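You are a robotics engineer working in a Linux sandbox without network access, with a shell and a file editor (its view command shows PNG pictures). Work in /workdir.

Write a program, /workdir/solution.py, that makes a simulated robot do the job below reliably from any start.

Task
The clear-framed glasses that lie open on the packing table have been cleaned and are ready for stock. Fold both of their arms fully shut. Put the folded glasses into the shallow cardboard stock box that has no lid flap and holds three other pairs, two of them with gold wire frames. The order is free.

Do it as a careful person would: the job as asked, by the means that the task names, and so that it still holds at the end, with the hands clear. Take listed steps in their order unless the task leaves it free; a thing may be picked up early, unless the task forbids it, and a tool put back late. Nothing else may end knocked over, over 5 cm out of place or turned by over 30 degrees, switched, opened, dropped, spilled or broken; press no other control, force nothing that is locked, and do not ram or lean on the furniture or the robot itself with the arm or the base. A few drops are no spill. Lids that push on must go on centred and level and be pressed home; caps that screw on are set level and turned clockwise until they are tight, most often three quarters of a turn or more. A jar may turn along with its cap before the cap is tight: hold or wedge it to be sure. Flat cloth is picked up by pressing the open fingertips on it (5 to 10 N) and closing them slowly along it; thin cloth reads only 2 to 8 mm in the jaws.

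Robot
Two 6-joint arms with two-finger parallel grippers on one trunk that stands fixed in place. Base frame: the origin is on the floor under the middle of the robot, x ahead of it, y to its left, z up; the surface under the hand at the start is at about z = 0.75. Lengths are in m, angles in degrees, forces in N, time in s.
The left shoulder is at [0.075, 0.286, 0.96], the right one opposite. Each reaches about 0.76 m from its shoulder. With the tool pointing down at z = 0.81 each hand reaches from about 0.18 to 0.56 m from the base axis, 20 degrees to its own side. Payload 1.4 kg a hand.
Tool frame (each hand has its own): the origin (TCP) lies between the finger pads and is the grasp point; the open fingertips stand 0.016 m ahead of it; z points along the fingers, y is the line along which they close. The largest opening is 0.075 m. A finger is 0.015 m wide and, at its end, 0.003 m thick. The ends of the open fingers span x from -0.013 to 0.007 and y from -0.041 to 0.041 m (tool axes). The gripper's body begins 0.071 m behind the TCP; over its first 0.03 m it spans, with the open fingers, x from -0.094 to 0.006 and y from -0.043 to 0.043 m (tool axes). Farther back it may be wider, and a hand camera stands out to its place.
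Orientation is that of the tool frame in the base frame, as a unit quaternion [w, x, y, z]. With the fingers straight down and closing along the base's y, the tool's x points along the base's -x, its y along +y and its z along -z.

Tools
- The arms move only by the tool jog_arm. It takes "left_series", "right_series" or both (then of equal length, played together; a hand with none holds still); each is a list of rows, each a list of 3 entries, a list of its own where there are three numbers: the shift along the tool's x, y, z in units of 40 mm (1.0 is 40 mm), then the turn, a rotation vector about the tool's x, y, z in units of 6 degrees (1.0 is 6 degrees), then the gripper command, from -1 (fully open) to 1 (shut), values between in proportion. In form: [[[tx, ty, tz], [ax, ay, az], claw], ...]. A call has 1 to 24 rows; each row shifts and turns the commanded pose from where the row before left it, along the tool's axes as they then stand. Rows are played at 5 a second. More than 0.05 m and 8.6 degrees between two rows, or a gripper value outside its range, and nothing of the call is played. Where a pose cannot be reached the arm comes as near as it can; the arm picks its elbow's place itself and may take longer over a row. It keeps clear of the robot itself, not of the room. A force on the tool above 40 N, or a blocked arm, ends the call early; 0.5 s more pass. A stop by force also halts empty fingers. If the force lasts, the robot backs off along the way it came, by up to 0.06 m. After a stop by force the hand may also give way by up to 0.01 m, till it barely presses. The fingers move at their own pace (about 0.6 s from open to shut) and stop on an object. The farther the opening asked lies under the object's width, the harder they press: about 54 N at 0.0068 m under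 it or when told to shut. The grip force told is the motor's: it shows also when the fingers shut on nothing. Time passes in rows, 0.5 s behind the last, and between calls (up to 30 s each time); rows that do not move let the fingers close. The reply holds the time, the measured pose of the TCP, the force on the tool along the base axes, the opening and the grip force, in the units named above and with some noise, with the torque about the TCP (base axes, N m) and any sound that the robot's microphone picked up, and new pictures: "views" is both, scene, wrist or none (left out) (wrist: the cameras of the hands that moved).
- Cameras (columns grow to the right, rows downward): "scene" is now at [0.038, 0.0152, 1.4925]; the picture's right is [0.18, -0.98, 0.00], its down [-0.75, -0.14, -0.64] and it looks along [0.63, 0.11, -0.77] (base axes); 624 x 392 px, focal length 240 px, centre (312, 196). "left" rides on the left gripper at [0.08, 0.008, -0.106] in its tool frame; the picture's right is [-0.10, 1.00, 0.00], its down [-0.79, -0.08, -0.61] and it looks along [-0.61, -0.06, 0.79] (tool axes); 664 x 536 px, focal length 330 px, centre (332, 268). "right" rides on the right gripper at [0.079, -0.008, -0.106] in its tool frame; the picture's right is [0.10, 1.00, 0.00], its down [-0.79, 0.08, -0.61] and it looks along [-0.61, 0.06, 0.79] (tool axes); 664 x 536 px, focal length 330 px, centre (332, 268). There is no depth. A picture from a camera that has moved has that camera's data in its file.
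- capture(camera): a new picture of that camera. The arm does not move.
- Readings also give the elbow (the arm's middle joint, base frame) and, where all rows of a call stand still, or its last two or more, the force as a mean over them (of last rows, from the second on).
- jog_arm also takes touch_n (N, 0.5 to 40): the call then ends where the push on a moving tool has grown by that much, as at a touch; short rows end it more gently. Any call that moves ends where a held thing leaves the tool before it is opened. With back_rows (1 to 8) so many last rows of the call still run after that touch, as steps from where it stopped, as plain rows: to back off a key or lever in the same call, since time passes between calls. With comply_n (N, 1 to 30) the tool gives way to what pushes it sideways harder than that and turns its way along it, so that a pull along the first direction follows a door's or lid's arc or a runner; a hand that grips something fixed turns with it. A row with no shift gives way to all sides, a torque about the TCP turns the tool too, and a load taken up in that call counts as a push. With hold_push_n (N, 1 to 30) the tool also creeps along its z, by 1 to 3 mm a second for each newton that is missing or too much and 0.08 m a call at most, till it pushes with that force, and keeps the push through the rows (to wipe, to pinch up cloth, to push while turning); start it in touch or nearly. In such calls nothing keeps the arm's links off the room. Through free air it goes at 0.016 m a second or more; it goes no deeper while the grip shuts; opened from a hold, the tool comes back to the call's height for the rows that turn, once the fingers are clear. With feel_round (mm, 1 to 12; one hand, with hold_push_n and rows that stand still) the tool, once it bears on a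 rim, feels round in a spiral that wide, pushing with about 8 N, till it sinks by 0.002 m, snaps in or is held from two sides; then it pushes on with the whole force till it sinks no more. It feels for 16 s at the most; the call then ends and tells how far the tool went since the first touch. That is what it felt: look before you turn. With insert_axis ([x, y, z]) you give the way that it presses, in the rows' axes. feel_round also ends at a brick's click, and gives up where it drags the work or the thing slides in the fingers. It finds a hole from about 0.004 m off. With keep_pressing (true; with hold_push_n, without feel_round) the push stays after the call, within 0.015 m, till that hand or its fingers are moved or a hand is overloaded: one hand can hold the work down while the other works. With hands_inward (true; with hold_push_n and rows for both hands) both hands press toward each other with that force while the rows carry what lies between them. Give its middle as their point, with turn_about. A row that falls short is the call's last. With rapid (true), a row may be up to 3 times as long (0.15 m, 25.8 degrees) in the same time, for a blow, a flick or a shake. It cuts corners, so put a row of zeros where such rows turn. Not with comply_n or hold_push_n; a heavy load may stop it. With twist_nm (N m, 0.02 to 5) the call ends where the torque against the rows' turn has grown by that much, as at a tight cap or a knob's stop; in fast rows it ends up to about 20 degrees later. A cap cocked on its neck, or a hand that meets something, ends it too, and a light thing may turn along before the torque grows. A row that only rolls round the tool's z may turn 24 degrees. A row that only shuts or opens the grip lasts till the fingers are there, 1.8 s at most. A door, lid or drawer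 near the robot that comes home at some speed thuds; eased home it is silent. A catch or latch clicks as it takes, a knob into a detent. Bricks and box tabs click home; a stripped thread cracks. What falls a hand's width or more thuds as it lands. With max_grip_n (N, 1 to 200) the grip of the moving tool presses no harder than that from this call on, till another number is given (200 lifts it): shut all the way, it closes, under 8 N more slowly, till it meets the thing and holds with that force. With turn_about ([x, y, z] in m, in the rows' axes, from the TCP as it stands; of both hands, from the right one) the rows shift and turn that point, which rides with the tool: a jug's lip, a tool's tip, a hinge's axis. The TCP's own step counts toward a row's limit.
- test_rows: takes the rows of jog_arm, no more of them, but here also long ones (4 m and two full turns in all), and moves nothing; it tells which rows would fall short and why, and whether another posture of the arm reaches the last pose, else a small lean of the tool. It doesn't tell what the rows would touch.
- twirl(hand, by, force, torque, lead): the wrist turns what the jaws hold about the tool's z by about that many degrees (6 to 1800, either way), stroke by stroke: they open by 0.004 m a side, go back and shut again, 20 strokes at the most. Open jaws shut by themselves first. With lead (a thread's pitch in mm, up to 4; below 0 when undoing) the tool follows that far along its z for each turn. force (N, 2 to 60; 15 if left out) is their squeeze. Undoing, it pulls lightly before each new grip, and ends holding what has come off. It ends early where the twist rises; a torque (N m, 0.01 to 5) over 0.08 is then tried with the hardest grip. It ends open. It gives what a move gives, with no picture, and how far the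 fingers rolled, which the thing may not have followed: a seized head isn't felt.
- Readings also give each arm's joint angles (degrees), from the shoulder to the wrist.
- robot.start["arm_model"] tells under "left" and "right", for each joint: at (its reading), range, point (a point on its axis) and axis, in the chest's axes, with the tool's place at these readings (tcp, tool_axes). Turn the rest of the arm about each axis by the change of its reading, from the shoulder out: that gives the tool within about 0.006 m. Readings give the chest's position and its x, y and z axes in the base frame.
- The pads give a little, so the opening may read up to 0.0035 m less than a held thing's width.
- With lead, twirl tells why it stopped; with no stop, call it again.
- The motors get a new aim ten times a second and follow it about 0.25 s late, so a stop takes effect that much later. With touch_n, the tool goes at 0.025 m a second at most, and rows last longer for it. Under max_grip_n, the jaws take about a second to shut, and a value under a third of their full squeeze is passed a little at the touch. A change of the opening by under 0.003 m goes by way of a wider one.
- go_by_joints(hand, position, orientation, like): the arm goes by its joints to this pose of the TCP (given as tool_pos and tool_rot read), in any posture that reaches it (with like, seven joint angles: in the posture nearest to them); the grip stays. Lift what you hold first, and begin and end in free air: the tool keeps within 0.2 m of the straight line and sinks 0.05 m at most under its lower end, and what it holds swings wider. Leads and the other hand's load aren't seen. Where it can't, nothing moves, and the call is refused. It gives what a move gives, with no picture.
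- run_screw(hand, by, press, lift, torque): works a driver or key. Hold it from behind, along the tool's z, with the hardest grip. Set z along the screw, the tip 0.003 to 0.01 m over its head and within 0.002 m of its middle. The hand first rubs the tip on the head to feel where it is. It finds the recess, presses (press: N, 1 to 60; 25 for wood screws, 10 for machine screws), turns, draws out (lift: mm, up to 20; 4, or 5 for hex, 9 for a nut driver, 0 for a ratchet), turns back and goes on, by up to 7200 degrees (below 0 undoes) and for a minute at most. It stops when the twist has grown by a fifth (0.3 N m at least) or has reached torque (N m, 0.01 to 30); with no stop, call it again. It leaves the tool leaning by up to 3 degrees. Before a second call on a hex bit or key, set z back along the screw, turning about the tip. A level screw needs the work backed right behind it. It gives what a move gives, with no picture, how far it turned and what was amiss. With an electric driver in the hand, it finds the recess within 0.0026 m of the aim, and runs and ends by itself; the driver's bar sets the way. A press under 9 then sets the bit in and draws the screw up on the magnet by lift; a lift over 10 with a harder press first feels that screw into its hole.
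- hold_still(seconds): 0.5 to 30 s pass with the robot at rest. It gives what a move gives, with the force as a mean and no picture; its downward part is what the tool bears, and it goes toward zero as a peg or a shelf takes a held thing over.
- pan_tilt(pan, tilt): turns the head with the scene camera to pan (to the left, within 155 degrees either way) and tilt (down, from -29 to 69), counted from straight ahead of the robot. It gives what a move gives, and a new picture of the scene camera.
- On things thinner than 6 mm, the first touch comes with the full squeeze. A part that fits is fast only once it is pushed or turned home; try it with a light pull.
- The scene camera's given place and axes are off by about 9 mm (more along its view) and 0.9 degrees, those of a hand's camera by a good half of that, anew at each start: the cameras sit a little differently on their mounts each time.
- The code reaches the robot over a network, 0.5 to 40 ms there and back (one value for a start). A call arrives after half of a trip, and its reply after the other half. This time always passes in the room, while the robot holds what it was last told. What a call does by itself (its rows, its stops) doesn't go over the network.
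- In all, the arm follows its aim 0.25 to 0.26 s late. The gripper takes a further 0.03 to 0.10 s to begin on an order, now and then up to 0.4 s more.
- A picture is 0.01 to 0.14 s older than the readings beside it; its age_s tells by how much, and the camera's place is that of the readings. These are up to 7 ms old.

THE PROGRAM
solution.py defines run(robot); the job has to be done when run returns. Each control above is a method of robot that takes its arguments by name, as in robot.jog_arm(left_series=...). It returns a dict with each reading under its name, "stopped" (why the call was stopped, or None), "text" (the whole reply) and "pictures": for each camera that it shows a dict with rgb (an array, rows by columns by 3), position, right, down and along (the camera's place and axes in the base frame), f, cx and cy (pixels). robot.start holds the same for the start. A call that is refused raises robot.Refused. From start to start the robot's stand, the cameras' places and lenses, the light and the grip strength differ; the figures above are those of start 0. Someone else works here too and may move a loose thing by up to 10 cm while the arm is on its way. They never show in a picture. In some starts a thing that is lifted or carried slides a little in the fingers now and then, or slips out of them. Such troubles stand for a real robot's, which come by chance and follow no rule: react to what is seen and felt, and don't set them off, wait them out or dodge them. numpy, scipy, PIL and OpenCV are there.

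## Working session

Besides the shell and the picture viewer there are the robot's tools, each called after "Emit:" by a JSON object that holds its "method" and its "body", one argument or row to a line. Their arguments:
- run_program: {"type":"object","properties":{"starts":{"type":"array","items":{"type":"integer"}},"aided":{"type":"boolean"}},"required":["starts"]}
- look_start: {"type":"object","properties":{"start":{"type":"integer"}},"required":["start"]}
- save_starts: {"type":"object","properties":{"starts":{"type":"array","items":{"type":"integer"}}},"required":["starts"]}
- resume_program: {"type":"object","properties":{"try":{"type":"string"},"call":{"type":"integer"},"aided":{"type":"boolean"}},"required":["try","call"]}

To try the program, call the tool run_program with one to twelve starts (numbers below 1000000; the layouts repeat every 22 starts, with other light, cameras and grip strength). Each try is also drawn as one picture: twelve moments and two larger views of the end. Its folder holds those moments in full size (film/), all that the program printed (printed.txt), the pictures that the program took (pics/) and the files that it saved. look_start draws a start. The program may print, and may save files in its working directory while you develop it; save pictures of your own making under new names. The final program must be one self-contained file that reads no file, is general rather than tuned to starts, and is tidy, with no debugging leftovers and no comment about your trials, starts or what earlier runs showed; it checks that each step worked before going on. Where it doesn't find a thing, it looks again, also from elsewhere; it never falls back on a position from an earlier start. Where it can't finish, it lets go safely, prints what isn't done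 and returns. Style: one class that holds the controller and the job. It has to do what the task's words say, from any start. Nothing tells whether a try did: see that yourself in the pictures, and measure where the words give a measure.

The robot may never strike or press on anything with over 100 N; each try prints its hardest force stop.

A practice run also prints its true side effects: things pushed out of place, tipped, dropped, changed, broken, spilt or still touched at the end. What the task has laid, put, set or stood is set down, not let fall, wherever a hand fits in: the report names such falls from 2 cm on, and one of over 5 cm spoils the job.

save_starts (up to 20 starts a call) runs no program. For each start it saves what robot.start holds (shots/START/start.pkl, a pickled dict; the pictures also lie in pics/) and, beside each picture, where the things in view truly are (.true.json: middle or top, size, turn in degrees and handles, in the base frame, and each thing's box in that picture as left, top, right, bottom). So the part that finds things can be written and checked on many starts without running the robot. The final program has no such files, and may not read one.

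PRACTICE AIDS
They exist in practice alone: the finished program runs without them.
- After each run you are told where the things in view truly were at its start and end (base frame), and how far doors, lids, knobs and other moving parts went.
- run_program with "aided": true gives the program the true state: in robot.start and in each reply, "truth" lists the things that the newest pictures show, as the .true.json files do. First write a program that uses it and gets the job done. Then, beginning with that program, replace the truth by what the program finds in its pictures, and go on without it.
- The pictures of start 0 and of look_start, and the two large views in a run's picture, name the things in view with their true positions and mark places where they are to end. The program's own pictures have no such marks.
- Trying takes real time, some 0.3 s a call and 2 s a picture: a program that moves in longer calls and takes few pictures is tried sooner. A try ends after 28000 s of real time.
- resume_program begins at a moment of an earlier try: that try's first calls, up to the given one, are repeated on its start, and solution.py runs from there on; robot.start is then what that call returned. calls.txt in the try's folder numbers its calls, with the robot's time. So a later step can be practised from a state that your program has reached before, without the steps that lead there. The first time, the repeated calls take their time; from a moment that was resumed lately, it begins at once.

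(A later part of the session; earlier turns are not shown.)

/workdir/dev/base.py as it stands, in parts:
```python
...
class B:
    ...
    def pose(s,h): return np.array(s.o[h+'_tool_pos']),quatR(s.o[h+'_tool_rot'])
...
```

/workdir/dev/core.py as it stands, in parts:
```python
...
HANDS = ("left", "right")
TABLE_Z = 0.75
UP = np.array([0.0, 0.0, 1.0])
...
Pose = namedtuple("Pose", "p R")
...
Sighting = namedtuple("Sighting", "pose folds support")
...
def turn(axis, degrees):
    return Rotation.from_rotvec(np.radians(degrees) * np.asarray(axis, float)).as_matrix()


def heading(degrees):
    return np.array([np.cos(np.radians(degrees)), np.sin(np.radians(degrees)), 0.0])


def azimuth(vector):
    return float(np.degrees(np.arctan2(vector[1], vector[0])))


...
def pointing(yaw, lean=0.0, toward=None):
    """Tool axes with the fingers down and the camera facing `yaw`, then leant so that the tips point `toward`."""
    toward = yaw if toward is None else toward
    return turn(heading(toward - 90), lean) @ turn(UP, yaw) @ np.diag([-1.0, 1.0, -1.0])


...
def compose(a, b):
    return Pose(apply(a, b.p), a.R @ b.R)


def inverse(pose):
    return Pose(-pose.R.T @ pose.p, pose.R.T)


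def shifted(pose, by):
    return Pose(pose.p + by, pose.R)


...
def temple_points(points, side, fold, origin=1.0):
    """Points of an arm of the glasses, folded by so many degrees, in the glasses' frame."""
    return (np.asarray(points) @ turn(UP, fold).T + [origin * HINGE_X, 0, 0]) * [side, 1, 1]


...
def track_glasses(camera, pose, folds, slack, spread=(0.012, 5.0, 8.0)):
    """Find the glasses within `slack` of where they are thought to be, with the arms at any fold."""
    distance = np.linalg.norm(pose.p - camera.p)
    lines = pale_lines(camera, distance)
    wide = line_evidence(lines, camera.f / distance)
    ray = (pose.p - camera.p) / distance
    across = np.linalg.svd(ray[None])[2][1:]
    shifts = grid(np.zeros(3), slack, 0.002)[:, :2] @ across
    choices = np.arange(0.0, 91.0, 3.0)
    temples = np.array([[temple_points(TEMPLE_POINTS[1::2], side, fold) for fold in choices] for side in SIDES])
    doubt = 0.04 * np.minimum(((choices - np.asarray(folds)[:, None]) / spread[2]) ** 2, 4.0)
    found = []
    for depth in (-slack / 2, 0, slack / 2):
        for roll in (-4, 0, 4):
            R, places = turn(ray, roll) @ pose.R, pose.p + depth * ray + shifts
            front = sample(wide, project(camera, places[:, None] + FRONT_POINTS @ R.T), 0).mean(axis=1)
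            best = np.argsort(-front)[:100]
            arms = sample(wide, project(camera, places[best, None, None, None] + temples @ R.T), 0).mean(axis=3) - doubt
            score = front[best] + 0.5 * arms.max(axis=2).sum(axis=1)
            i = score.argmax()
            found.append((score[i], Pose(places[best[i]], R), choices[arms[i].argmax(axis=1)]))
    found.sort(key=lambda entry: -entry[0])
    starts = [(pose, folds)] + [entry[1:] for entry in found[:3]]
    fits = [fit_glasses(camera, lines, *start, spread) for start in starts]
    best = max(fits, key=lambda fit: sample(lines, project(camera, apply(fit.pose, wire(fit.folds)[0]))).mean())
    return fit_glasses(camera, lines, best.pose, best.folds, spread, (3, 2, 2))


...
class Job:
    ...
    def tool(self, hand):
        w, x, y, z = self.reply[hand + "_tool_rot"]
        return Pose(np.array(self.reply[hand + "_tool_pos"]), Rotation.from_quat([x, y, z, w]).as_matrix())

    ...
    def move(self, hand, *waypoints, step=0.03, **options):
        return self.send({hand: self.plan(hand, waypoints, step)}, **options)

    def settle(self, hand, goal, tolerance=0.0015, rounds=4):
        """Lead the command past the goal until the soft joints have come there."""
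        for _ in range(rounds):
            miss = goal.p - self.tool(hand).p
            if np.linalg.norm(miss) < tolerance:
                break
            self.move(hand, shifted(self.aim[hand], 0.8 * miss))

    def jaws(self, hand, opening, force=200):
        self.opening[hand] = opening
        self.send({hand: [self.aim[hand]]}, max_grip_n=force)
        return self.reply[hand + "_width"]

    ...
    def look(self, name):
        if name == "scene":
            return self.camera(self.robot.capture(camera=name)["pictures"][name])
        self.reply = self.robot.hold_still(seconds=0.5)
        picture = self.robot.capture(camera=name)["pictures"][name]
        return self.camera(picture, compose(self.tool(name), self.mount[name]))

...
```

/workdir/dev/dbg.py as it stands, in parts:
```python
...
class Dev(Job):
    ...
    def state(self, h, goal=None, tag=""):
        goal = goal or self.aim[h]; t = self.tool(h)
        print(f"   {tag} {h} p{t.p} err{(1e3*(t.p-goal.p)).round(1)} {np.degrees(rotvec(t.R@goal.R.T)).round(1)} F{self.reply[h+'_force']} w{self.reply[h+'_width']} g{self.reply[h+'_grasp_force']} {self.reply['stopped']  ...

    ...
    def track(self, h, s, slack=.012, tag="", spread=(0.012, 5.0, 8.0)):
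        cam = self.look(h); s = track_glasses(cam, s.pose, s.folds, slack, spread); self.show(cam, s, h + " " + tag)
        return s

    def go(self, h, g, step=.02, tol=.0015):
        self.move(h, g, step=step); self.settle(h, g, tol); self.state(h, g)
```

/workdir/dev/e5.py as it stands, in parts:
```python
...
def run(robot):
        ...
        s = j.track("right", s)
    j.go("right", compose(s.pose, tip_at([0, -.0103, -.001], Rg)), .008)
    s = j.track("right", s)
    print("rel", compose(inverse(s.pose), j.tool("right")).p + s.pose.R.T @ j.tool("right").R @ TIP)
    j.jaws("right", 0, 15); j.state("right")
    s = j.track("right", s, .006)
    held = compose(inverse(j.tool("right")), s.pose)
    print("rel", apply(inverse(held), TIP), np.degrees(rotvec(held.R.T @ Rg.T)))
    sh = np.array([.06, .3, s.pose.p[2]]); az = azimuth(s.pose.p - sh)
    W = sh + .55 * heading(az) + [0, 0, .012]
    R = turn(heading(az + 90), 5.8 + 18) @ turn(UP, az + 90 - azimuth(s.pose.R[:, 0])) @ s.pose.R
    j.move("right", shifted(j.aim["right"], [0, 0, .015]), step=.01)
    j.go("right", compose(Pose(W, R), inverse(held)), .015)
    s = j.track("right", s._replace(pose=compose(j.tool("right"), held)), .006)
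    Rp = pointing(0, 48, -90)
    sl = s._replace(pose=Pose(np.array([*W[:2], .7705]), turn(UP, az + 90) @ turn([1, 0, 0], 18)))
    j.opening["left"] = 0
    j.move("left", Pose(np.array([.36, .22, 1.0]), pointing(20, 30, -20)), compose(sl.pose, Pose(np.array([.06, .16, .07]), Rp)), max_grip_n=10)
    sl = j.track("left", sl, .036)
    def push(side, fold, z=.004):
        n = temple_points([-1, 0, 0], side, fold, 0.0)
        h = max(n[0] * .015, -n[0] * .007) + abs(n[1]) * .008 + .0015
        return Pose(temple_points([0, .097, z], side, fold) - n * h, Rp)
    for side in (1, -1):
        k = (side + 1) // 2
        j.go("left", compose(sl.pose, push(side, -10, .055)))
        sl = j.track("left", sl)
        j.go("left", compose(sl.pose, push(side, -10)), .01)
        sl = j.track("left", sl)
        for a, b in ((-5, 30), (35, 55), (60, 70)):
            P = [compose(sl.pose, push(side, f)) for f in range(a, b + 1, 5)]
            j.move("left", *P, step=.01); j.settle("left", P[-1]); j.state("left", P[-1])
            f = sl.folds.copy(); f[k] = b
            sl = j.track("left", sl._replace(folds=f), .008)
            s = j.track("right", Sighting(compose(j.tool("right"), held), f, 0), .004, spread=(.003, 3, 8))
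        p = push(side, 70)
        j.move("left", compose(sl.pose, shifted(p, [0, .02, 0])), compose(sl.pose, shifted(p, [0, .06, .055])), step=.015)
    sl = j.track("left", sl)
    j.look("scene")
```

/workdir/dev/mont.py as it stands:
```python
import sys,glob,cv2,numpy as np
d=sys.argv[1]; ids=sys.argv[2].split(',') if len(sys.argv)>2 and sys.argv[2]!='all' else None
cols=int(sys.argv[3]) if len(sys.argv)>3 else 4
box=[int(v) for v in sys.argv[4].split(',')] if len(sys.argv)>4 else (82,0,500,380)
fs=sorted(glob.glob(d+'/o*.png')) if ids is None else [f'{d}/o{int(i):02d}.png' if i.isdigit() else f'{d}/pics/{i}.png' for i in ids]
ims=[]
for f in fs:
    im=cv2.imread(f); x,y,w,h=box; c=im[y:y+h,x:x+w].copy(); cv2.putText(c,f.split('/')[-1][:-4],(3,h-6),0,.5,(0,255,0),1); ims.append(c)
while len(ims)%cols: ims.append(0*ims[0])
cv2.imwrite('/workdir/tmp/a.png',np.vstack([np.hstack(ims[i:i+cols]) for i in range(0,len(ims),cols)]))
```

View /workdir/runs/009_start0/film.png

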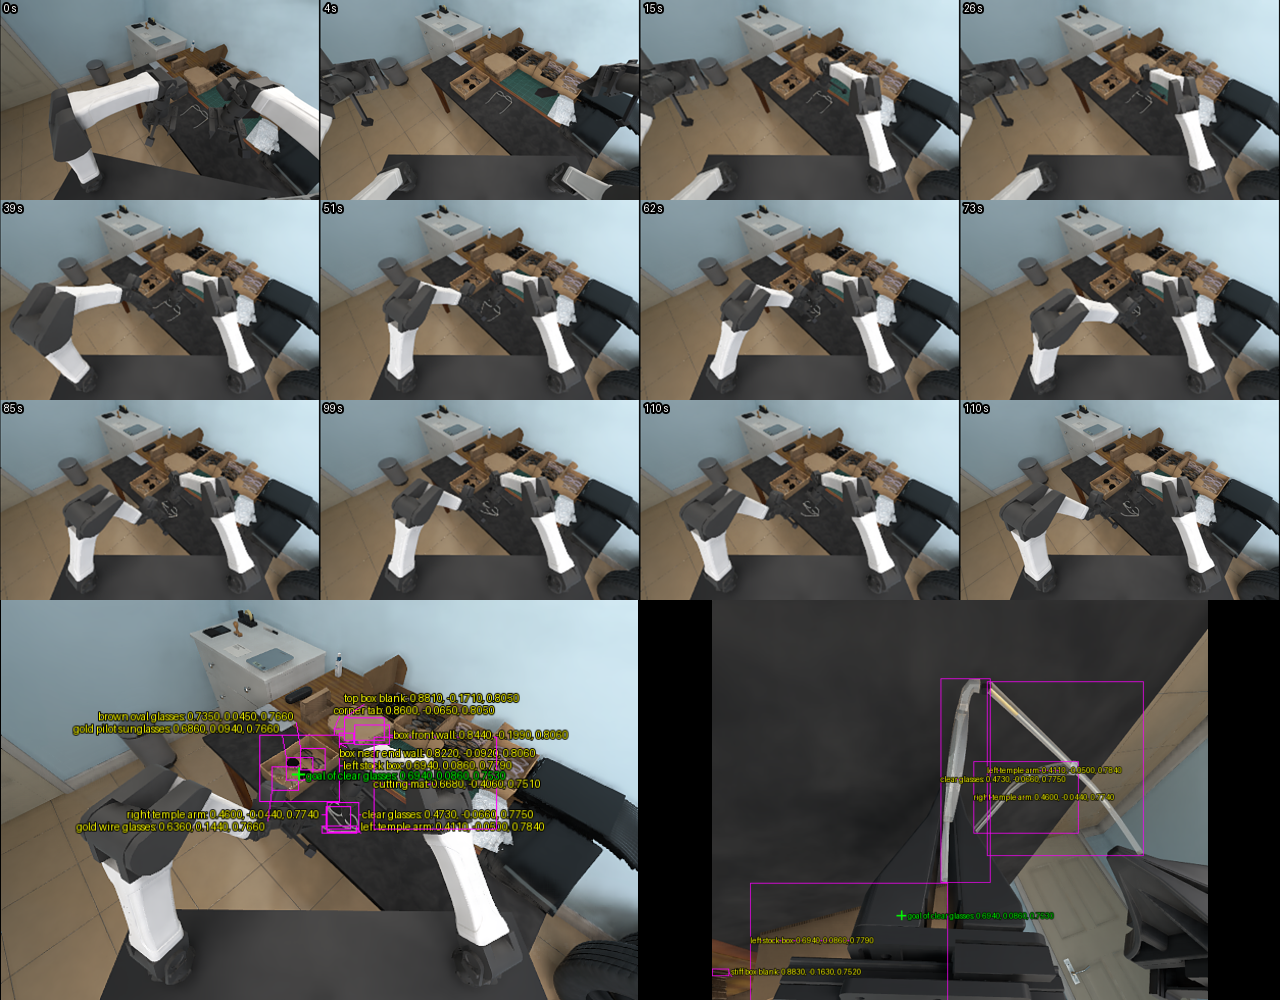

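```bash
cd /workdir && ls runs/009_start0 runs/009_start0/film && cat runs/009_start0/printed.txt
```

```text
runs/009_start0:
calls.txt
film
film.png
o01.png
o02.png
o03.png
o04.png
o05.png
o06.png
o07.png
o08.png
o09.png
o10.png
o11.png
o12.png
o13.png
o14.png
o15.png
o16.png
o17.png
o18.png
o19.png
o20.png
o21.png
o22.png
o23.png
o24.png
o25.png
pics
printed.txt
solution.py
v01.pkl
v02.pkl
v03.pkl
v04.pkl
v05.pkl
v06.pkl
v07.pkl
v08.pkl
v09.pkl
v10.pkl
v11.pkl
v12.pkl
v13.pkl
v14.pkl
v15.pkl
v16.pkl
v17.pkl
v18.pkl
v19.pkl
v20.pkl
v21.pkl
v22.pkl
v23.pkl
v24.pkl
v25.pkl
v26.pkl

runs/009_start0/film:
00_0s.png
01_4s.png
02_15s.png
03_26s.png
04_39s.png
05_51s.png
06_62s.png
07_73s.png
08_85s.png
09_99s.png
10_110s.png
11_110s.png
calib [True, True] [array([ 0.0826,  0.0078, -0.1062]), array([ 0.0854, -0.0014, -0.0989])]
[1] t2.6 scene p[ 0.5838 -0.1773  0.7595] yaw 49.5 z[-0.09  0.05  0.99] folds[2.2 0.9] sup[1. 1. 1.] | G[0.568, -0.16, 0.773] y-129.0 t84 r=0.5
[2] t9.9 right  p[ 0.5686 -0.1582  0.7541] yaw 52.8 z[-0.08  0.09  0.99] folds[64.  -1.7] sup[0.81 0.04 1.  ] | G[0.568, -0.16, 0.773] y-129.0 t84 r=0.5
    right p[ 0.5694 -0.1615  0.82  ] err[-0.1 -0.3 -0.6] [ 0.1  0.6 -0.3] F[5.5, 2.1, -0.4] w0.028 g0.0 
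[3] t15.3 right  p[ 0.5668 -0.161   0.7571] yaw 49.5 z[-0.03  0.05  1.  ] folds[2.4 4.2] sup[1.   0.83 0.92] | G[0.568, -0.16, 0.773] y-129.0 t84 l=4.0 r=0.5
    right p[ 0.5706 -0.1687  0.7901] err[-0.9 -0.3 -1.3] [-0.2 -0.3  0.1] F[-7.6, -1.1, -0.2] w0.028 g0.1 
[4] t20.4 right  p[ 0.5646 -0.1598  0.7581] yaw 49.8 z[-0.04  0.07  1.  ] folds[3.2 2.2] sup[0.92 0.71 0.83] | G[0.568, -0.16, 0.773] y-129.0 t84 l=4.0 r=0.5
    right p[ 0.57   -0.169   0.7739] err[ 0.1 -1.2  0.2] [ 0.2 -0.5 -0.1] F[1.4, 1.2, 1.4] w0.028 g0.1 
[5] t23.4 right  p[ 0.5638 -0.158   0.7581] yaw 50.3 z[-0.04  0.07  1.  ] folds[3.7 1.5] sup[0.92 0.62 0.75] | G[0.568, -0.16, 0.773] y-129.0 t84 l=4.0 r=0.5
rel [-0.0017 -0.0129 -0.0013]
    right p[ 0.569  -0.1691  0.7709] err[ 1.8 -1.9  4.6] [ 0.1 -0.6 -0.1] F[-2.0, -1.3, 1.1] w0.0037 g17.9 
[6] t27.3 right  p[ 0.5633 -0.1586  0.7592] yaw 49.6 z[-0.02  0.07  1.  ] folds[3.3 1.5] sup[0.93 0.62 0.83] | G[0.568, -0.16, 0.773] y-130.0 t85 l=3.4 r=1.3
rel [-0.0014 -0.0121 -0.0049] [-0.8927 -0.8641  0.0037]
    right p[ 0.4772 -0.0825  0.7814] err[2.6 1.1 4. ] [-0.8 -0.  -0.1] F[3.1, 2.2, -0.2] w0.0037 g18.0 
[7] t34.8 right  p[ 0.4694 -0.0686  0.774 ] yaw 47.9 z[ 0.28 -0.22  0.94] folds[2.6 3.4] sup[0.97 0.62 0.79] | G[0.479, -0.074, 0.784] y-133.0 t108 l=3.4 r=1.3
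[8] t39.8 left  p[ 0.4707 -0.0738  0.7743] yaw 46.6 z[ 0.26 -0.2   0.94] folds[77.4  3.1] sup[0.56 0.38 1.  ] | G[0.478, -0.074, 0.784] y-133.0 t108 l=3.4 r=1.3
    left p[0.4857 0.0452 0.8542] err[-0.3  0.2  0.7] [ 0.1 -0.7  0.3] F[-1.8, 0.2, 0.7] w0.0 g0.0 
[9] t43.3 left  p[ 0.4727 -0.0712  0.7768] yaw 47.6 z[ 0.27 -0.2   0.94] folds[80.7  2.4] sup[0.41 0.25 1.  ] | G[0.478, -0.074, 0.784] y-133.0 t108 l=3.4 r=1.3
    left p[0.4728 0.0578 0.8102] err[0.4 0.3 1.1] [-0.2 -0.7 -0.1] F[-0.4, -0.6, 2.2] w0.0 g0.0 
[10] t47.6 left  p[ 0.4731 -0.0699  0.7767] yaw 47.3 z[ 0.27 -0.2   0.94] folds[75.  3.] sup[0.39 0.17 1.  ] | G[0.478, -0.074, 0.784] y-133.0 t108 l=3.4 r=1.3
    left p[0.4324 0.0083 0.8101] err[ 0.2 -0.4  1. ] [ 0.4  0.9 -0.1] F[-2.9, 1.7, -1.0] w0.0 g0.1 
[11] t53.9 left  p[ 0.4709 -0.0701  0.7765] yaw 44.8 z[ 0.27 -0.2   0.94] folds[78.  32.8] sup[0.78 0.58 1.  ] | G[0.478, -0.073, 0.784] y-133.0 t108 l=3.4 r=29.4
[12] t55.2 right  p[ 0.4692 -0.0675  0.774 ] yaw 47.5 z[ 0.28 -0.23  0.93] folds[ 2.3 34.3] sup[0.97 0.62 0.62] | G[0.478, -0.073, 0.784] y-133.0 t108 l=3.4 r=29.5
    left p[ 0.4253 -0.0296  0.8029] err[-0.1  0.4  0.9] [-0.1 -0.2 -0.2] F[-3.4, 4.0, 1.9] w0.0 g0.1 
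[13] t58.9 left  p[ 0.4693 -0.07    0.776 ] yaw 45.2 z[ 0.27 -0.19  0.94] folds[ 1.2 56. ] sup[0.75 0.79 0.96] | G[0.478, -0.073, 0.784] y-133.0 t108 l=3.4 r=53.3
[14] t60.1 right  p[ 0.4688 -0.0672  0.7739] yaw 48.5 z[ 0.29 -0.23  0.93] folds[ 3.1 56.6] sup[0.95 0.62 0.62] | G[0.478, -0.073, 0.784] y-133.0 t108 l=3.4 r=53.4
    left p[ 0.4274 -0.0553  0.7964] err[ 0.  -0.2  1.3] [-0.2 -0.2 -0.2] F[-2.5, 2.7, 1.7] w0.0 g0.1 
[15] t64.0 left  p[ 0.4694 -0.0707  0.7761] yaw 45.0 z[ 0.27 -0.2   0.94] folds[ 1.1 70.1] sup[0.56 0.79 0.38] | G[0.478, -0.073, 0.784] y-133.0 t108 l=3.4 r=68.1
[16] t65.2 right  p[ 0.4685 -0.0683  0.7749] yaw 48.2 z[ 0.3  -0.23  0.92] folds[ 2.4 71. ] sup[1.   0.58 0.79] | G[0.478, -0.073, 0.784] y-133.0 t108 l=3.4 r=68.1
    left p[ 0.3529 -0.0903  0.864 ] err[1.  0.7 0.5] [ 0.  -0.  -0.1] F[-3.2, 3.8, 0.0] w0.0 g0.0 
[17] t70.7 left  p[ 0.4721 -0.0723  0.7707] yaw 44.7 z[ 0.23 -0.22  0.95] folds[ 2.  73.8] sup[0.42 1.   0.12] | G[0.478, -0.073, 0.784] y-133.0 t108 l=3.4 r=68.2
    left p[ 0.3417 -0.0847  0.8047] err[ 2.2 -2.3 -0.4] [-3.7 -3.3  0.4] F[4.2, -4.5, 0.3] w0.0 g0.1 
[18] t77.1 left  p[ 0.468  -0.0693  0.7694] yaw 42.8 z[ 0.21 -0.16  0.97] folds[-4.1 44.8] sup[0.44 0.29 0.33] | G[0.479, -0.07, 0.783] y-134.0 t103 l=-0.0 r=68.2
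    left p[ 0.387  -0.0307  0.8037] err[ 4.1 -4.1  5.1] [-8.1 -8.4 -1.1] F[0.8, -5.3, 4.9] w0.0 g0.0 
[19] t85.3 left  p[ 0.4636 -0.0502  0.7666] yaw 42.8 z[ 0.18 -0.17  0.97] folds[23.2 69.8] sup[0.56 0.75 0.42] | G[0.471, -0.056, 0.78] y-134.0 t102 l=27.0 r=68.3
[20] t86.6 right  p[ 0.4644 -0.0568  0.768 ] yaw 48.1 z[ 0.26 -0.22  0.94] folds[27.2 69.8] sup[0.93 0.54 0.75] | G[0.471, -0.056, 0.78] y-134.0 t102 l=27.0 r=68.3
    left p[ 0.425  -0.0043  0.7918] err[ 4.1 -4.8  4.2] [-9.5 -9.2 -2.1] F[-0.3, -6.5, 7.5] w0.0 g0.0 
[21] t94.8 left  p[ 0.4693 -0.0453  0.762 ] yaw 42.9 z[ 0.12 -0.11  0.99] folds[34.9 69.5] sup[0.71 0.92 0.67] | G[0.475, -0.052, 0.776] y-135.0 t97 l=37.7 r=68.4
[22] t96.0 right  p[ 0.4677 -0.0552  0.7639] yaw 47.8 z[ 0.25 -0.2   0.95] folds[38.5 70.9] sup[0.93 0.75 0.75] | G[0.475, -0.052, 0.776] y-135.0 t97 l=37.7 r=68.4
    left p[ 0.4569 -0.0047  0.7804] err[ 4.3 -5.6  7. ] [-11.1 -11.6  -3. ] F[-1.0, -7.0, 10.3] w0.0 g0.1 
[23] t104.1 left  p[ 0.4711 -0.0494  0.759 ] yaw 47.9 z[ 0.09 -0.    1.  ] folds[48.9 70.9] sup[0.68 0.96 0.83] | G[0.474, -0.054, 0.774] y-132.0 t90 l=53.2 r=71.6
[24] t105.3 right  p[ 0.4682 -0.0609  0.7642] yaw 49.2 z[ 0.23 -0.14  0.96] folds[52.8 75. ] sup[0.78 0.83 0.96] | G[0.474, -0.054, 0.774] y-132.0 t89 l=53.1 r=71.6
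[25] t109.6 left  p[ 0.4653 -0.0605  0.7656] yaw 43.7 z[ 0.2  -0.14  0.97] folds[42.8 51.6] sup[0.88 0.54 0.79] | G[0.473, -0.066, 0.775] y-133.0 t109 l=35.3 r=71.6
```

```bash
cd /workdir && python3 dev/mont.py runs/009_start0 16,17,18,19,20,23,24,25 4 0,0,664,536 && python3 -c "
import cv2; im=cv2.imread('tmp/a.png'); cv2.imwrite('tmp/a.png',cv2.resize(im,None,fx=.68,fy=.68,interpolation=cv2.INTER_AREA))
import pickle
for i in range(15,27):
    n,c,r,t=pickle.load(open(f'runs/009_start0/v{i:02d}.pkl','rb'))
    print(i,n,r['right_tool_pos'],r['right_tool_rot'],r['right_force'],r['right_width'],r['left_joint angles'],r['left_wrist_torque'])
"; tail -30 runs/009_start0/calls.txt | cut -c1-220
```

```text
15 left [0.4764, -0.0816, 0.7815] [0.037, -0.378, 0.904, 0.194] [0.5, 0.2, -0.1] 0.0037 [36.9, 42.1, 0.0, 98.9, 10.1, 83.2, 84.6] [0.02, 0.02, -0.04]
16 right [0.4764, -0.0816, 0.7815] [0.037, -0.378, 0.904, 0.194] [0.7, -0.5, 0.6] 0.0037 [37.0, 42.1, 0.0, 98.9, 10.1, 83.2, 84.6] [-0.02, 0.04, -0.07]
17 left [0.4763, -0.0815, 0.7815] [0.037, -0.378, 0.904, 0.194] [1.0, -0.5, -0.4] 0.0037 [47.6, 28.6, 0.0, 103.2, 19.6, 88.9, 93.6] [0.01, -0.02, -0.05]
18 left [0.4784, -0.0805, 0.7805] [0.042, -0.382, 0.903, 0.192] [0.1, -0.4, -1.2] 0.0045 [49.1, 32.2, 0.0, 117.0, -3.3, 91.8, 93.8] [0.14, 0.01, -0.11]
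19 left [0.471, -0.0682, 0.7777] [0.038, -0.38, 0.902, 0.201] [-6.5, 2.9, -3.8] 0.0061 [36.4, 32.7, 0.0, 127.0, -23.6, 80.0, 82.5] [0.19, -0.05, -0.03]
20 right [0.471, -0.0681, 0.7777] [0.038, -0.38, 0.902, 0.201] [-7.3, 2.2, -2.7] 0.0061 [36.4, 32.7, 0.0, 127.1, -23.6, 80.0, 82.5] [0.16, -0.09, -0.04]
21 left [0.4742, -0.0652, 0.7752] [0.045, -0.381, 0.902, 0.197] [-5.0, 5.0, -3.8] 0.0083 [29.6, 37.5, 0.0, 123.6, -26.2, 75.1, 76.6] [0.21, 0.02, 0.1]
22 right [0.4742, -0.0652, 0.7751] [0.045, -0.381, 0.902, 0.197] [-4.7, 3.9, -3.6] 0.0083 [29.6, 37.5, 0.0, 123.7, -26.2, 75.1, 76.6] [0.22, -0.02, 0.13]
23 left [0.4744, -0.0672, 0.7758] [0.044, -0.381, 0.902, 0.195] [-0.1, 5.1, -2.2] 0.0122 [26.7, 45.4, 0.0, 120.5, -37.6, 71.4, 75.5] [0.24, 0.09, 0.21]
24 right [0.4745, -0.0671, 0.7758] [0.044, -0.381, 0.902, 0.195] [-0.8, 5.0, -3.8] 0.0122 [26.7, 45.4, 0.0, 120.5, -37.6, 71.4, 75.5] [0.3, 0.07, 0.22]
25 left [0.473, -0.0788, 0.7776] [0.033, -0.375, 0.905, 0.199] [5.9, 2.6, -1.1] 0.0035 [26.6, 26.0, 0.0, 131.3, -20.1, 76.6, 81.0] [-0.05, -0.01, 0.03]
26 scene [0.473, -0.0788, 0.7776] [0.033, -0.375, 0.905, 0.199] [5.9, 2.6, -1.1] 0.0035 [26.6, 26.0, 0.0, 131.3, -20.1, 76.6, 81.0] [-0.05, -0.01, 0.03]
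85 80.6 s jog_arm
86 81.8 s jog_arm
87 83.1 s jog_arm
88 84.3 s jog_arm
89 85.3 s hold_still
90 85.4 s capture
91 86.6 s hold_still
92 86.6 s capture
93 89.1 s jog_arm
94 89.9 s jog_arm
95 91.1 s jog_arm
96 92.3 s jog_arm
97 93.8 s jog_arm
98 94.8 s hold_still
99 94.8 s capture
100 96.0 s hold_still
101 96.1 s capture
102 98.6 s jog_arm
103 99.3 s jog_arm
104 100.6 s jog_arm
105 101.8 s jog_arm
106 103.0 s jog_arm
107 104.1 s hold_still
108 104.1 s capture
109 105.3 s hold_still
110 105.4 s capture
111 108.6 s jog_arm
112 109.6 s hold_still
113 109.6 s capture
114 109.8 s capture
```

View /workdir/tmp/a.png

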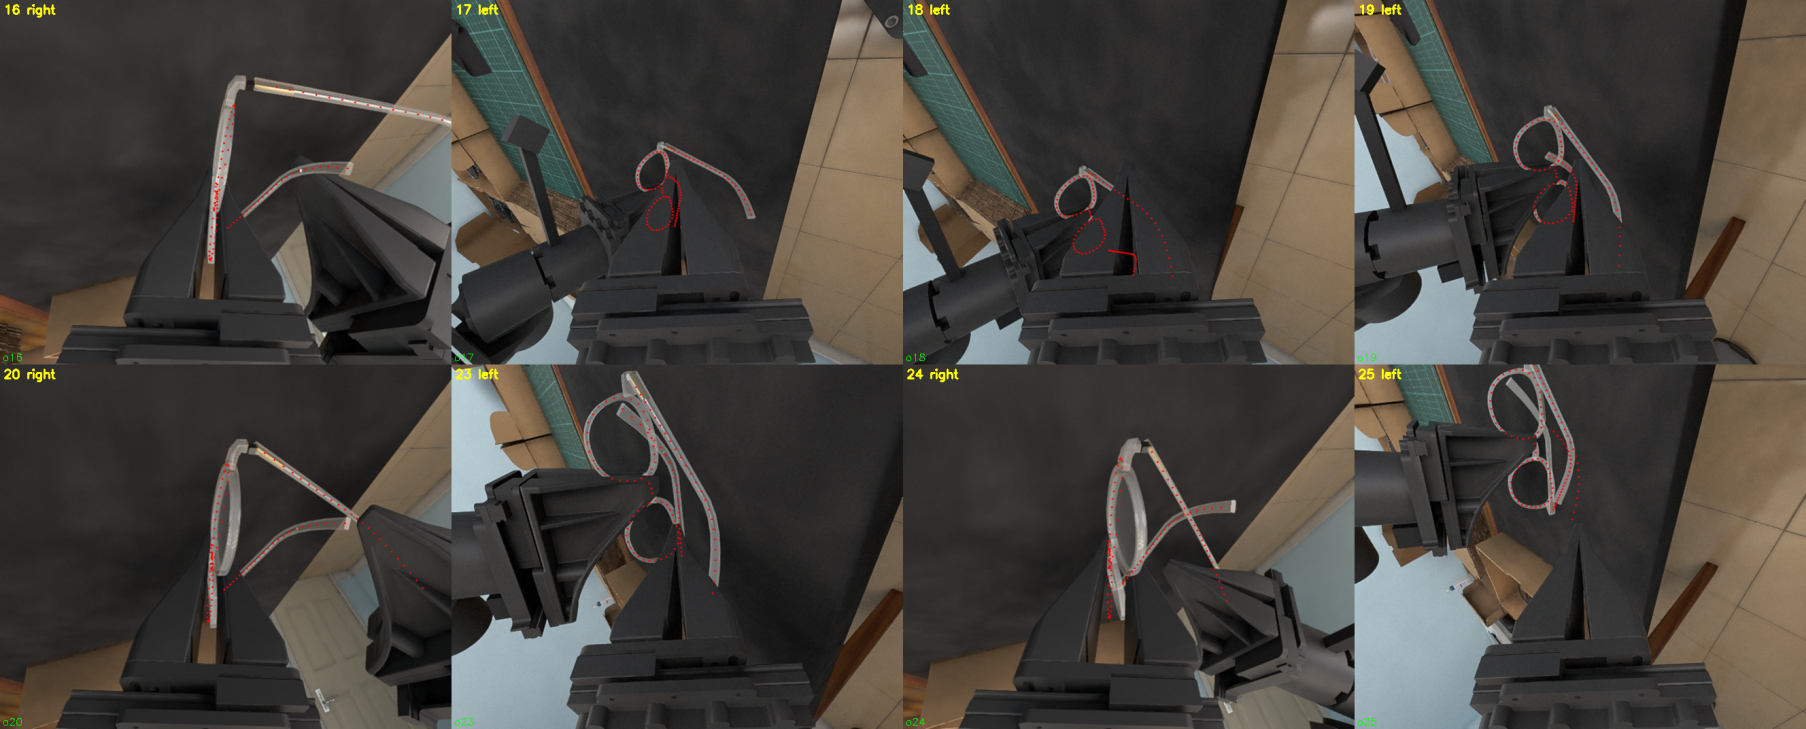

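```bash
cd /workdir
python3 - <<'E'
import re
s=open('dev/e5.py').read()
head=s[:s.index('    sh = np.array')]
body='''    sh = np.array([.06, .3, s.pose.p[2]]); az = azimuth(s.pose.p - sh)
    W = sh + .55 * heading(az) + [0, 0, .014]
    TILT = 24
    G = Pose(W, turn(UP, az + 90) @ turn([1, 0, 0], TILT))
    j.move("right", shifted(j.aim["right"], [0, 0, .015]), step=.01)
    j.go("right", compose(G, inverse(held)), .015)
    s = j.track("right", s._replace(pose=compose(j.tool("right"), held)), .006)
    held = compose(inverse(j.tool("right")), s.pose)
    sl = s
    j.opening["left"] = 0
    def push(side, fold, z=-.004):
        Rp = pointing(90 - 90 * side, 58, -90)
        n = temple_points([-1, 0, 0], side, fold, 0.0)
        p = temple_points([0, .097, z], side, fold) - n * (.0015 + abs(n[0]) * .002 - abs(n[1]) * .001)
        return Pose(p - Rp @ [.007, 0, .016], Rp)
    j.move("left", Pose(np.array([.36, .22, 1.0]), pointing(20, 30, -20)), compose(sl.pose, shifted(push(1, -10), [0, .04, .06])), max_grip_n=10)
    for side in (1, -1):
        k = (side + 1) // 2
        if side < 0:
            j.move("left", compose(sl.pose, Pose(np.array([0, .16, .08]), pointing(-90, 50, -90))), compose(sl.pose, shifted(push(side, -10), [0, .04, .06])))
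        sl = j.track("left", sl, .036, spread=(.012, 5, 3))
        j.go("left", compose(sl.pose, push(side, -10, .04)))
        sl = j.track("left", sl, spread=(.012, 5, 3))
        j.go("left", compose(sl.pose, push(side, -10)), .01)
        sl = j.track("left", sl, spread=(.012, 5, 3))
        for a, b in ((-5, 50), (55, 75), (80, 80), (85, 85)):
            P = [compose(sl.pose, push(side, f)) for f in range(a, b + 1, 5)]
            j.move("left", *P, step=.01); j.settle("left", P[-1]); j.state("left", P[-1]); j.state("right")
            f = s.folds.copy(); f[k] = b
            s = j.track("right", Sighting(compose(j.tool("right"), held), f, 0), .004, spread=(.003, 3, 8))
            sl = j.track("left", sl._replace(folds=s.folds), .008, spread=(.006, 3, 3))
        p = push(side, 85)
        j.move("left", compose(sl.pose, shifted(p, [0, .025, 0])), compose(sl.pose, shifted(p, [0, .07, .04])), step=.015)
        s = j.track("right", Sighting(compose(j.tool("right"), held), s.folds, 0), .004, spread=(.003, 3, 8))
    j.move("left", compose(sl.pose, shifted(p, [0, .13, .08])))
    D = Pose(np.array([*W[:2], TABLE_Z + .0065]), turn(UP, az + 90) @ turn([1, 0, 0], -19))
    j.move("right", compose(shifted(D, [0, 0, .012]), inverse(held)), step=.015)
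    j.go("right", compose(D, inverse(held)), .006)
    s = j.track("right", s._replace(pose=compose(j.tool("right"), held)), .006, spread=(.003, 3, 3))
    j.jaws("right", .010, 15); j.state("right")
    s = j.track("right", s, .006, spread=(.003, 3, 3))
    j.move("right", compose(j.aim["right"], Pose(np.array([0, 0, -.05]), np.eye(3))), step=.008)
    s = j.track("right", s, .012, spread=(.008, 5, 3))
    j.move("right", Pose(np.array([.40, -.30, 1.0]), pointing(20, 30)))
    j.look("scene")
    pickle.dump((tuple(s.pose), s.folds, {h: tuple(j.mount[h]) for h in HANDS}), open("state.pkl", "wb"))
'''
open('dev/e6.py','w').write(head+body)
s=open('dev/core.py').read()
s=s.replace("doubt = 0.04 * np.minimum(((choices - np.asarray(folds)[:, None]) / spread[2]) ** 2, 4.0)","doubt = 0.02 * ((choices - np.asarray(folds)[:, None]) / spread[2]) ** 2")
open('dev/core.py','w').write(s)
E
cat dev/core.py dev/dbg.py dev/e6.py > solution.py
```

```text
(no output)
```

Emit:
{"method": "run_program", "body": {
  "starts": [0],
  "aided": true
}}

```text
start 0: the program ran to its end; ended at 136 s after 150 calls; force stops 0; side effects: none; picture: runs/010_start0/film.png
truly, at the start (base frame, m): right temple arm middle [0.559, -0.068, 0.758], turned to 0.5 degrees (shut 88.0, open 0.0); left temple arm middle [0.477, -0.164, 0.757], turned to 4.0 degrees (shut 85.0, open 0.0); clear glasses middle [0.568, -0.16, 0.773], turned -129.0 degrees; left stock box top [0.694, 0.086, 0.753], turned -135.0 degrees; gold wire glasses middle [0.636, 0.144, 0.766], turned -133.0 degrees
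truly, at the end (base frame, m): right temple arm middle [0.461, -0.083, 0.758], turned to 87.6 degrees (shut 88.0, open 0.0); left temple arm middle [0.45, -0.087, 0.755], turned to 85.0 degrees (shut 85.0, open 0.0); clear glasses middle [0.458, -0.087, 0.768], turned -137.0 degrees; left stock box top [0.694, 0.086, 0.753], turned -135.0 degrees; clear plastic bag middle [0.477, -0.529, 0.753], its own corners [[0.426, -0.429, 0.755], [0.369, -0.5, 0.751], [0.532, -0.633, 0.751], [0.589, -0.561, 0.755]], 100% lying open; clear plastic bag middle [0.458, -0.55, 0.758], its own corners [[0.398, -0.456, 0.759], [0.348, -0.533, 0.762], [0.523, -0.647, 0.753], [0.573, -0.57, 0.759]], 100% lying open; gold wire glasses middle [0.636, 0.144, 0.766], turned -133.0 degrees; clear plastic bag middle [0.461, -0.551, 0.755], its own corners [[0.386, -0.468, 0.754], [0.351, -0.551, 0.764], [0.54, -0.637, 0.753], [0.578, -0.553, 0.759]], 100% lying open; black lens cloth middle [0.62, -0.482, 0.754], its own corners [[0.607, -0.391, 0.752], [0.628, -0.469, 0.753], [0.624, -0.565, 0.769], [0.629, -0.488, 0.753]], 73% lying open; gold pilot sunglasses middle [0.686, 0.094, 0.766], turned -137.0 degrees; clear plastic bag middle [0.483, -0.578, 0.761], its own corners [[0.4, -0.505, 0.761], [0.373, -0.592, 0.765], [0.571, -0.655, 0.761], [0.599, -0.567, 0.762]], 100% lying open; cutting mat middle [0.668, -0.406, 0.751], turned -135.0 degrees; left stock box middle [0.694, 0.086, 0.779], turned -135.0 degrees; brown oval glasses middle [0.735, 0.045, 0.766], turned -135.0 degrees; black mailer pile middle [0.364, -0.64, 0.758], turned -142.0 degrees; corner tab middle [0.785, -0.122, 0.807], turned to 5.0 degrees (shut 0.0, open 90.0)
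truly, parts that move: right temple arm turns from 88 (shut) to 0 (open) degrees: 0.5 at the start, 0.5 to 87.7 on the way, 87.6 at the end; left temple arm turns from 85 (shut) to 0 (open) degrees: 4 at the start, 3.6 to 85 on the way, 85 at the end; corner tab turns from 0 (shut) to 90 (open) degrees: 0 at the start, 0 to 0 on the way, 0 at the end; corner tab turns from 0 (shut) to 90 (open) degrees: 5 at the start, 0 to 5 on the way, 0 at the end; box near end wall turns from 0 (shut) to 90 (open) degrees: 3 at the start, 3 to 3 on the way, 3 at the end; box front wall turns from 0 (shut) to 90 (open) degrees: 0 at the start, 0 to 0 on the way, 0 at the end; box front wall turns from 0 (shut) to 90 (open) degrees: -0 at the start, -0 to -0 on the way, -0 at the end; right temple arm turns from 88 (shut) to 0 (open) degrees: 0.5 at the start, 0.5 to 0.5 on the way, 0.5 at the end
9.2 r=84.9
    left p[ 0.4628 -0.031   0.7945] err[-0.   0.4 -1.3] [0.8 0.5 0.5] F[-4.4, 3.6, 0.5] w0.0 g0.1 
    right p[ 0.4811 -0.0744  0.7824] err[-0.2 -2.4 -2.5] [-0.2 -0.1  0.1] F[0.0, -0.2, 0.2] w0.0038 g17.5 
[25] t105.5 right  p[ 0.4683 -0.0648  0.7758] yaw 44.5 z[ 0.27 -0.32  0.91] folds[73.9 85.4] sup[0.97 0.96 0.58] | G[0.477, -0.074, 0.789] y-134.0 t113 l=74.8 r=85.0
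[26] t106.8 left  p[ 0.4723 -0.0691  0.7794] yaw 46.6 z[ 0.31 -0.27  0.91] folds[73.3 85.4] sup[0.58 0.46 0.67] | G[0.477, -0.074, 0.789] y-134.0 t113 l=74.9 r=85.0
    left p[ 0.4672 -0.0354  0.7958] err[-0.4 -0.2 -0.1] [0.5 0.3 0.1] F[-3.0, 4.2, 0.6] w0.0 g0.1 
    right p[ 0.4811 -0.0744  0.7826] err[-0.2 -2.4 -2.3] [-0.2 -0.1  0.1] F[0.3, 0.2, -0.1] w0.0038 g17.7 
[27] t111.0 right  p[ 0.4654 -0.0662  0.7725] yaw 44.4 z[ 0.28 -0.31  0.91] folds[79.4 84.2] sup[0.95 0.88 0.54] | G[0.477, -0.073, 0.789] y-134.0 t113 l=80.7 r=85.8
[28] t112.2 left  p[ 0.4708 -0.0711  0.7796] yaw 46.9 z[ 0.33 -0.27  0.9 ] folds[82.6 82.9] sup[0.51 0.5  0.5 ] | G[0.477, -0.073, 0.789] y-134.0 t113 l=80.8 r=85.8
    left p[ 0.4725 -0.0404  0.793 ] err[-0.2  1.4  0.3] [0.5 0.  0.1] F[-5.5, 5.8, 2.0] w0.0 g0.0 
    right p[ 0.4817 -0.0747  0.7823] err[ 0.4 -2.7 -2.6] [-0.4 -0.3  0.1] F[0.0, -0.7, -0.7] w0.0038 g17.5 
[29] t115.7 right  p[ 0.4702 -0.0652  0.7756] yaw 45.0 z[ 0.29 -0.26  0.92] folds[83.3 87.4] sup[0.95 0.75 0.62] | G[0.478, -0.074, 0.789] y-134.0 t113 l=85.0 r=87.7
[30] t117.0 left  p[ 0.4741 -0.0774  0.7763] yaw 51.1 z[ 0.38 -0.28  0.88] folds[83.9 91.5] sup[0.42 0.54 0.46] | G[0.478, -0.074, 0.789] y-134.0 t113 l=85.0 r=87.7
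[31] t120.3 right  p[ 0.4652 -0.0665  0.7703] yaw 43.5 z[ 0.26 -0.3   0.92] folds[83.1 85.9] sup[0.92 0.79 0.54] | G[0.478, -0.074, 0.789] y-134.0 t113 l=85.0 r=87.7
    right p[ 0.4745 -0.0718  0.7756] err[-1.3 -2.8  3.6] [ 4.2  5.7 -0.5] F[4.5, 3.0, -2.0] w0.0038 g17.1 
[32] t128.7 right  p[ 0.4632 -0.0734  0.7542] yaw 46.4 z[-0.14  0.14  0.98] folds[83.4 86. ] sup[0.95 0.75 0.58] | G[0.467, -0.067, 0.78] y-133.0 t77 l=85.0 r=87.7
    right p[ 0.4744 -0.0722  0.7753] err[ -5.4 -12.2  14.8] [ 4.2  5.8 -0.5] F[-2.3, -1.7, 0.2] w0.0099 g0.0 
[33] t131.3 right  p[ 0.4632 -0.07    0.761 ] yaw 42.9 z[-0.09  0.13  0.99] folds[90.4 88. ] sup[0.86 0.92 0.83] | G[0.465, -0.068, 0.771] y-138.0 t70 l=84.6 r=87.4
[34] t133.3 right  p[ 0.4562 -0.0785  0.7688] yaw 42.8 z[-0.06  0.19  0.98] folds[89.7 87.5] sup[0.92 0.92 0.83] | G[0.465, -0.068, 0.771] y-138.0 t70 l=84.6 r=87.4
```

```bash
cd /workdir && sed -n 14,45p runs/010_start0/printed.txt | cut -c1-200; python3 dev/mont.py runs/010_start0 16,18,29,30,31,32,33,34 4 0,0,664,536 && python3 -c "
import cv2; im=cv2.imread('tmp/a.png'); cv2.imwrite('tmp/a.png',cv2.resize(im,None,fx=.68,fy=.68,interpolation=cv2.INTER_AREA))
import pickle
for i in range(31,36):
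    n,c,r,t=pickle.load(open(f'runs/010_start0/v{i:02d}.pkl','rb'))
    print(i,n,r['right_joint angles'],r['left_tool_pos'],r['left_force'], r['text'][:100])
"
```

```text
    right p[ 0.4797 -0.0756  0.7794] err[1.1 1.3 3.8] [-0.4  0.2  0.1] F[-3.5, -0.2, -1.7] w0.0038 g17.4 
[7] t36.3 right  p[ 0.4669 -0.0672  0.7724] yaw 45.2 z[ 0.29 -0.31  0.91] folds[47.6  1.8] sup[1.   0.04 0.79] | G[0.476, -0.075, 0.786] y-134.0 t112 l=3.6 r=0.8
[8] t42.0 left  p[ 0.4664 -0.0742  0.7796] yaw 47.9 z[ 0.32 -0.27  0.91] folds[48.  -0.6] sup[0.31 0.   1.  ] | G[0.476, -0.075, 0.786] y-134.0 t113 l=3.7 r=0.8
    left p[0.4721 0.0502 0.8676] err[-0.2  0.9 -0. ] [-0.  -0.  -0.1] F[-4.3, 1.9, 1.0] w0.0 g0.1 
[9] t45.1 left  p[ 0.4677 -0.0731  0.7799] yaw 46.0 z[ 0.32 -0.26  0.91] folds[48.   1.8] sup[0.31 0.   1.  ] | G[0.476, -0.074, 0.786] y-134.0 t113 l=3.7 r=0.8
    left p[0.4642 0.064  0.8235] err[-0.4  0.4 -1.2] [ 0.3 -0.2  0.2] F[2.3, -0.7, 1.5] w0.0 g0.0 
[10] t50.0 left  p[ 0.4683 -0.07    0.7812] yaw 46.5 z[ 0.32 -0.26  0.91] folds[47.8  1.5] sup[0.31 0.04 1.  ] | G[0.476, -0.074, 0.787] y-134.0 t113 l=3.7 r=0.8
    left p[ 0.419  -0.0199  0.8154] err[-1.   0.9 -1.5] [ 1.1  1.8 -0.4] F[-4.3, 3.3, -0.1] w0.0 g0.0 
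    right p[ 0.482  -0.0744  0.7805] err[ 0.7 -2.4 -4.4] [-0.2 -0.3  0.1] F[-1.1, -0.3, -0.1] w0.0038 g17.1 
[11] t57.1 right  p[ 0.4663 -0.0668  0.774 ] yaw 43.2 z[ 0.28 -0.33  0.9 ] folds[45.3 38.1] sup[0.83 0.21 0.88] | G[0.478, -0.074, 0.787] y-134.0 t113 l=3.7 r=41.9
[12] t58.4 left  p[ 0.4725 -0.0682  0.7788] yaw 44.8 z[ 0.32 -0.27  0.91] folds[48.2 43.9] sup[0.78 0.25 0.79] | G[0.478, -0.074, 0.787] y-134.0 t113 l=3.7 r=41.9
    left p[ 0.4354 -0.0561  0.799 ] err[-0.1  0.8 -1.3] [ 1.3  2.  -0.7] F[-6.3, 4.8, 0.0] w0.0 g0.0 
    right p[ 0.4834 -0.0737  0.7811] err[ 2.1 -1.7 -3.8] [-0.1 -0.6  0. ] F[-0.1, -0.1, 0.1] w0.0038 g17.5 
[13] t64.1 right  p[ 0.4717 -0.0637  0.7788] yaw 44.8 z[ 0.32 -0.3   0.9 ] folds[38.9 74.8] sup[0.8  0.29 0.79] | G[0.48, -0.073, 0.788] y-134.0 t113 l=3.7 r=71.1
[14] t65.3 left  p[ 0.4739 -0.0681  0.7798] yaw 45.1 z[ 0.32 -0.27  0.91] folds[39.  71.3] sup[0.56 0.   0.5 ] | G[0.48, -0.073, 0.788] y-134.0 t113 l=3.7 r=71.2
    left p[ 0.4402 -0.064   0.7963] err[-0.4 -0.1 -1.2] [ 0.6  1.1 -0.4] F[-3.4, 3.3, 0.5] w0.0 g0.2 
    right p[ 0.4829 -0.074   0.7813] err[ 1.6 -2.  -3.6] [-0.1 -0.5  0. ] F[-0.9, 0.1, -0.7] w0.0038 g17.5 
[15] t69.5 right  p[ 0.4752 -0.0646  0.7772] yaw 47.3 z[ 0.28 -0.28  0.92] folds[45.  78.3] sup[1.   0.38 0.71] | G[0.479, -0.073, 0.788] y-134.0 t113 l=3.7 r=78.2
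[16] t70.8 left  p[ 0.4722 -0.0702  0.7779] yaw 46.3 z[ 0.36 -0.24  0.9 ] folds[48.1 79.7] sup[0.53 0.17 0.58] | G[0.479, -0.073, 0.788] y-134.0 t113 l=3.7 r=78.3
    left p[ 0.4449 -0.0715  0.7928] err[ 0.8  1.1 -0.6] [ 0.4  0.  -0.1] F[-3.7, 3.2, 1.4] w0.0 g0.1 
    right p[ 0.4824 -0.0742  0.7815] err[ 1.1 -2.2 -3.4] [-0.2 -0.4  0.1] F[-0.3, 0.0, -1.7] w0.0038 g17.2 
[17] t73.6 right  p[ 0.4752 -0.0634  0.7761] yaw 46.3 z[ 0.26 -0.3   0.92] folds[55.9 83.9] sup[1.   0.33 0.67] | G[0.478, -0.074, 0.788] y-134.0 t113 l=3.7 r=84.6
[18] t74.9 left  p[ 0.4733 -0.0709  0.7778] yaw 46.6 z[ 0.36 -0.26  0.9 ] folds[58.9 87. ] sup[0.54 0.25 0.58] | G[0.478, -0.074, 0.788] y-134.0 t113 l=3.7 r=84.7
[19] t78.1 right  p[ 0.4746 -0.0638  0.7764] yaw 47.0 z[ 0.28 -0.29  0.91] folds[57.1 84.2] sup[1.   0.08 0.67] | G[0.478, -0.074, 0.788] y-134.0 t113 l=3.7 r=84.7
[20] t84.7 left  p[ 0.4716 -0.0705  0.7738] yaw 46.4 z[ 0.33 -0.26  0.91] folds[60.  85.8] sup[0.47 0.04 0.5 ] | G[0.478, -0.073, 0.788] y-134.0 t113 l=3.7 r=84.8
    left p[ 0.3541 -0.0823  0.8676] err[ 1.  -0.1 -0.3] [-0.3 -0.   0. ] F[1.6, -4.1, 1.5] w0.0 g0.0 
[21] t90.1 left  p[ 0.4736 -0.07    0.7729] yaw 44.7 z[ 0.34 -0.26  0.9 ] folds[63.  85.5] sup[0.42 0.04 0.46] | G[0.478, -0.073, 0.788] y-134.0 t113 l=3.7 r=84.8
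    left p[ 0.3412 -0.0657  0.8305] err[-0.1 -0.3  1.2] [-0.2 -0.7 -0. ] F[-0.4, 0.2, 2.4] w0.0 g0.0 
[22] t94.2 left  p[ 0.4737 -0.0708  0.7718] yaw 45.8 z[ 0.37 -0.24  0.9 ] folds[63.2 84.4] sup[0.39 0.33 0.46] | G[0.478, -0.073, 0.789] y-134.0 t113 l=3.7 r=84.9
    left p[ 0.4261 -0.0206  0.8084] err[-0.3  1.1 -0.5] [ 0.6 -0.   0.1] F[-3.6, 4.4, 1.3] w0.0 g0.1 
    right p[ 0.4818 -0.0741  0.7821] err[ 0.5 -2.1 -2.8] [-0.2 -0.3  0.1] F[0.5, 0.3, -1.4] w0.0038 g17.0 
[23] t99.3 right  p[ 0.4708 -0.0641  0.7777] yaw 44.8 z[ 0.29 -0.28  0.91] folds[47.4 86.4] sup[0.9  1.   0.71] | G[0.478, -0.073, 0.789] y-134.0 t113 l=49.2 r=84.9
31 right [20.7, 61.5, 0.0, 58.6, 54.6, 62.6, -22.4] [0.4453, -0.02, 0.8552] [2.6, -3.1, -0.5] t: 120.3
left_tool_pos: [0.4453, -0.02, 0.8552]
left_tool_rot: [0.236, 0.872, 0.418, 0.099]
left_for
32 right [33.7, 49.7, 0.0, 81.6, 32.4, 99.0, -18.7] [0.4191, 0.0017, 0.9194] [2.6, -2.3, -0.3] t: 128.7
left_tool_pos: [0.4191, 0.0017, 0.9194]
left_tool_rot: [0.235, 0.872, 0.418, 0.099]
left_fo
33 right [33.6, 49.8, 0.0, 81.5, 32.4, 98.9, -18.7] [0.419, 0.0018, 0.9194] [3.1, -2.2, -0.2] t: 131.3
left_tool_pos: [0.419, 0.0018, 0.9194]
left_tool_rot: [0.235, 0.872, 0.418, 0.099]
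left_for
34 right [33.6, 49.8, 0.0, 81.5, 32.4, 98.9, -18.7] [0.4189, 0.0018, 0.9194] [2.4, -2.2, 0.2] t: 133.3
left_tool_pos: [0.4189, 0.0018, 0.9194]
left_tool_rot: [0.235, 0.872, 0.418, 0.098]
left_fo
35 scene [-8.9, 12.2, 0.0, 98.2, 49.3, 73.5, -23.6] [0.4189, 0.0019, 0.9195] [2.3, -2.7, -0.4] t: 136.3
left_tool_pos: [0.4189, 0.0019, 0.9195]
left_tool_rot: [0.235, 0.872, 0.418, 0.098]
left_fo
```

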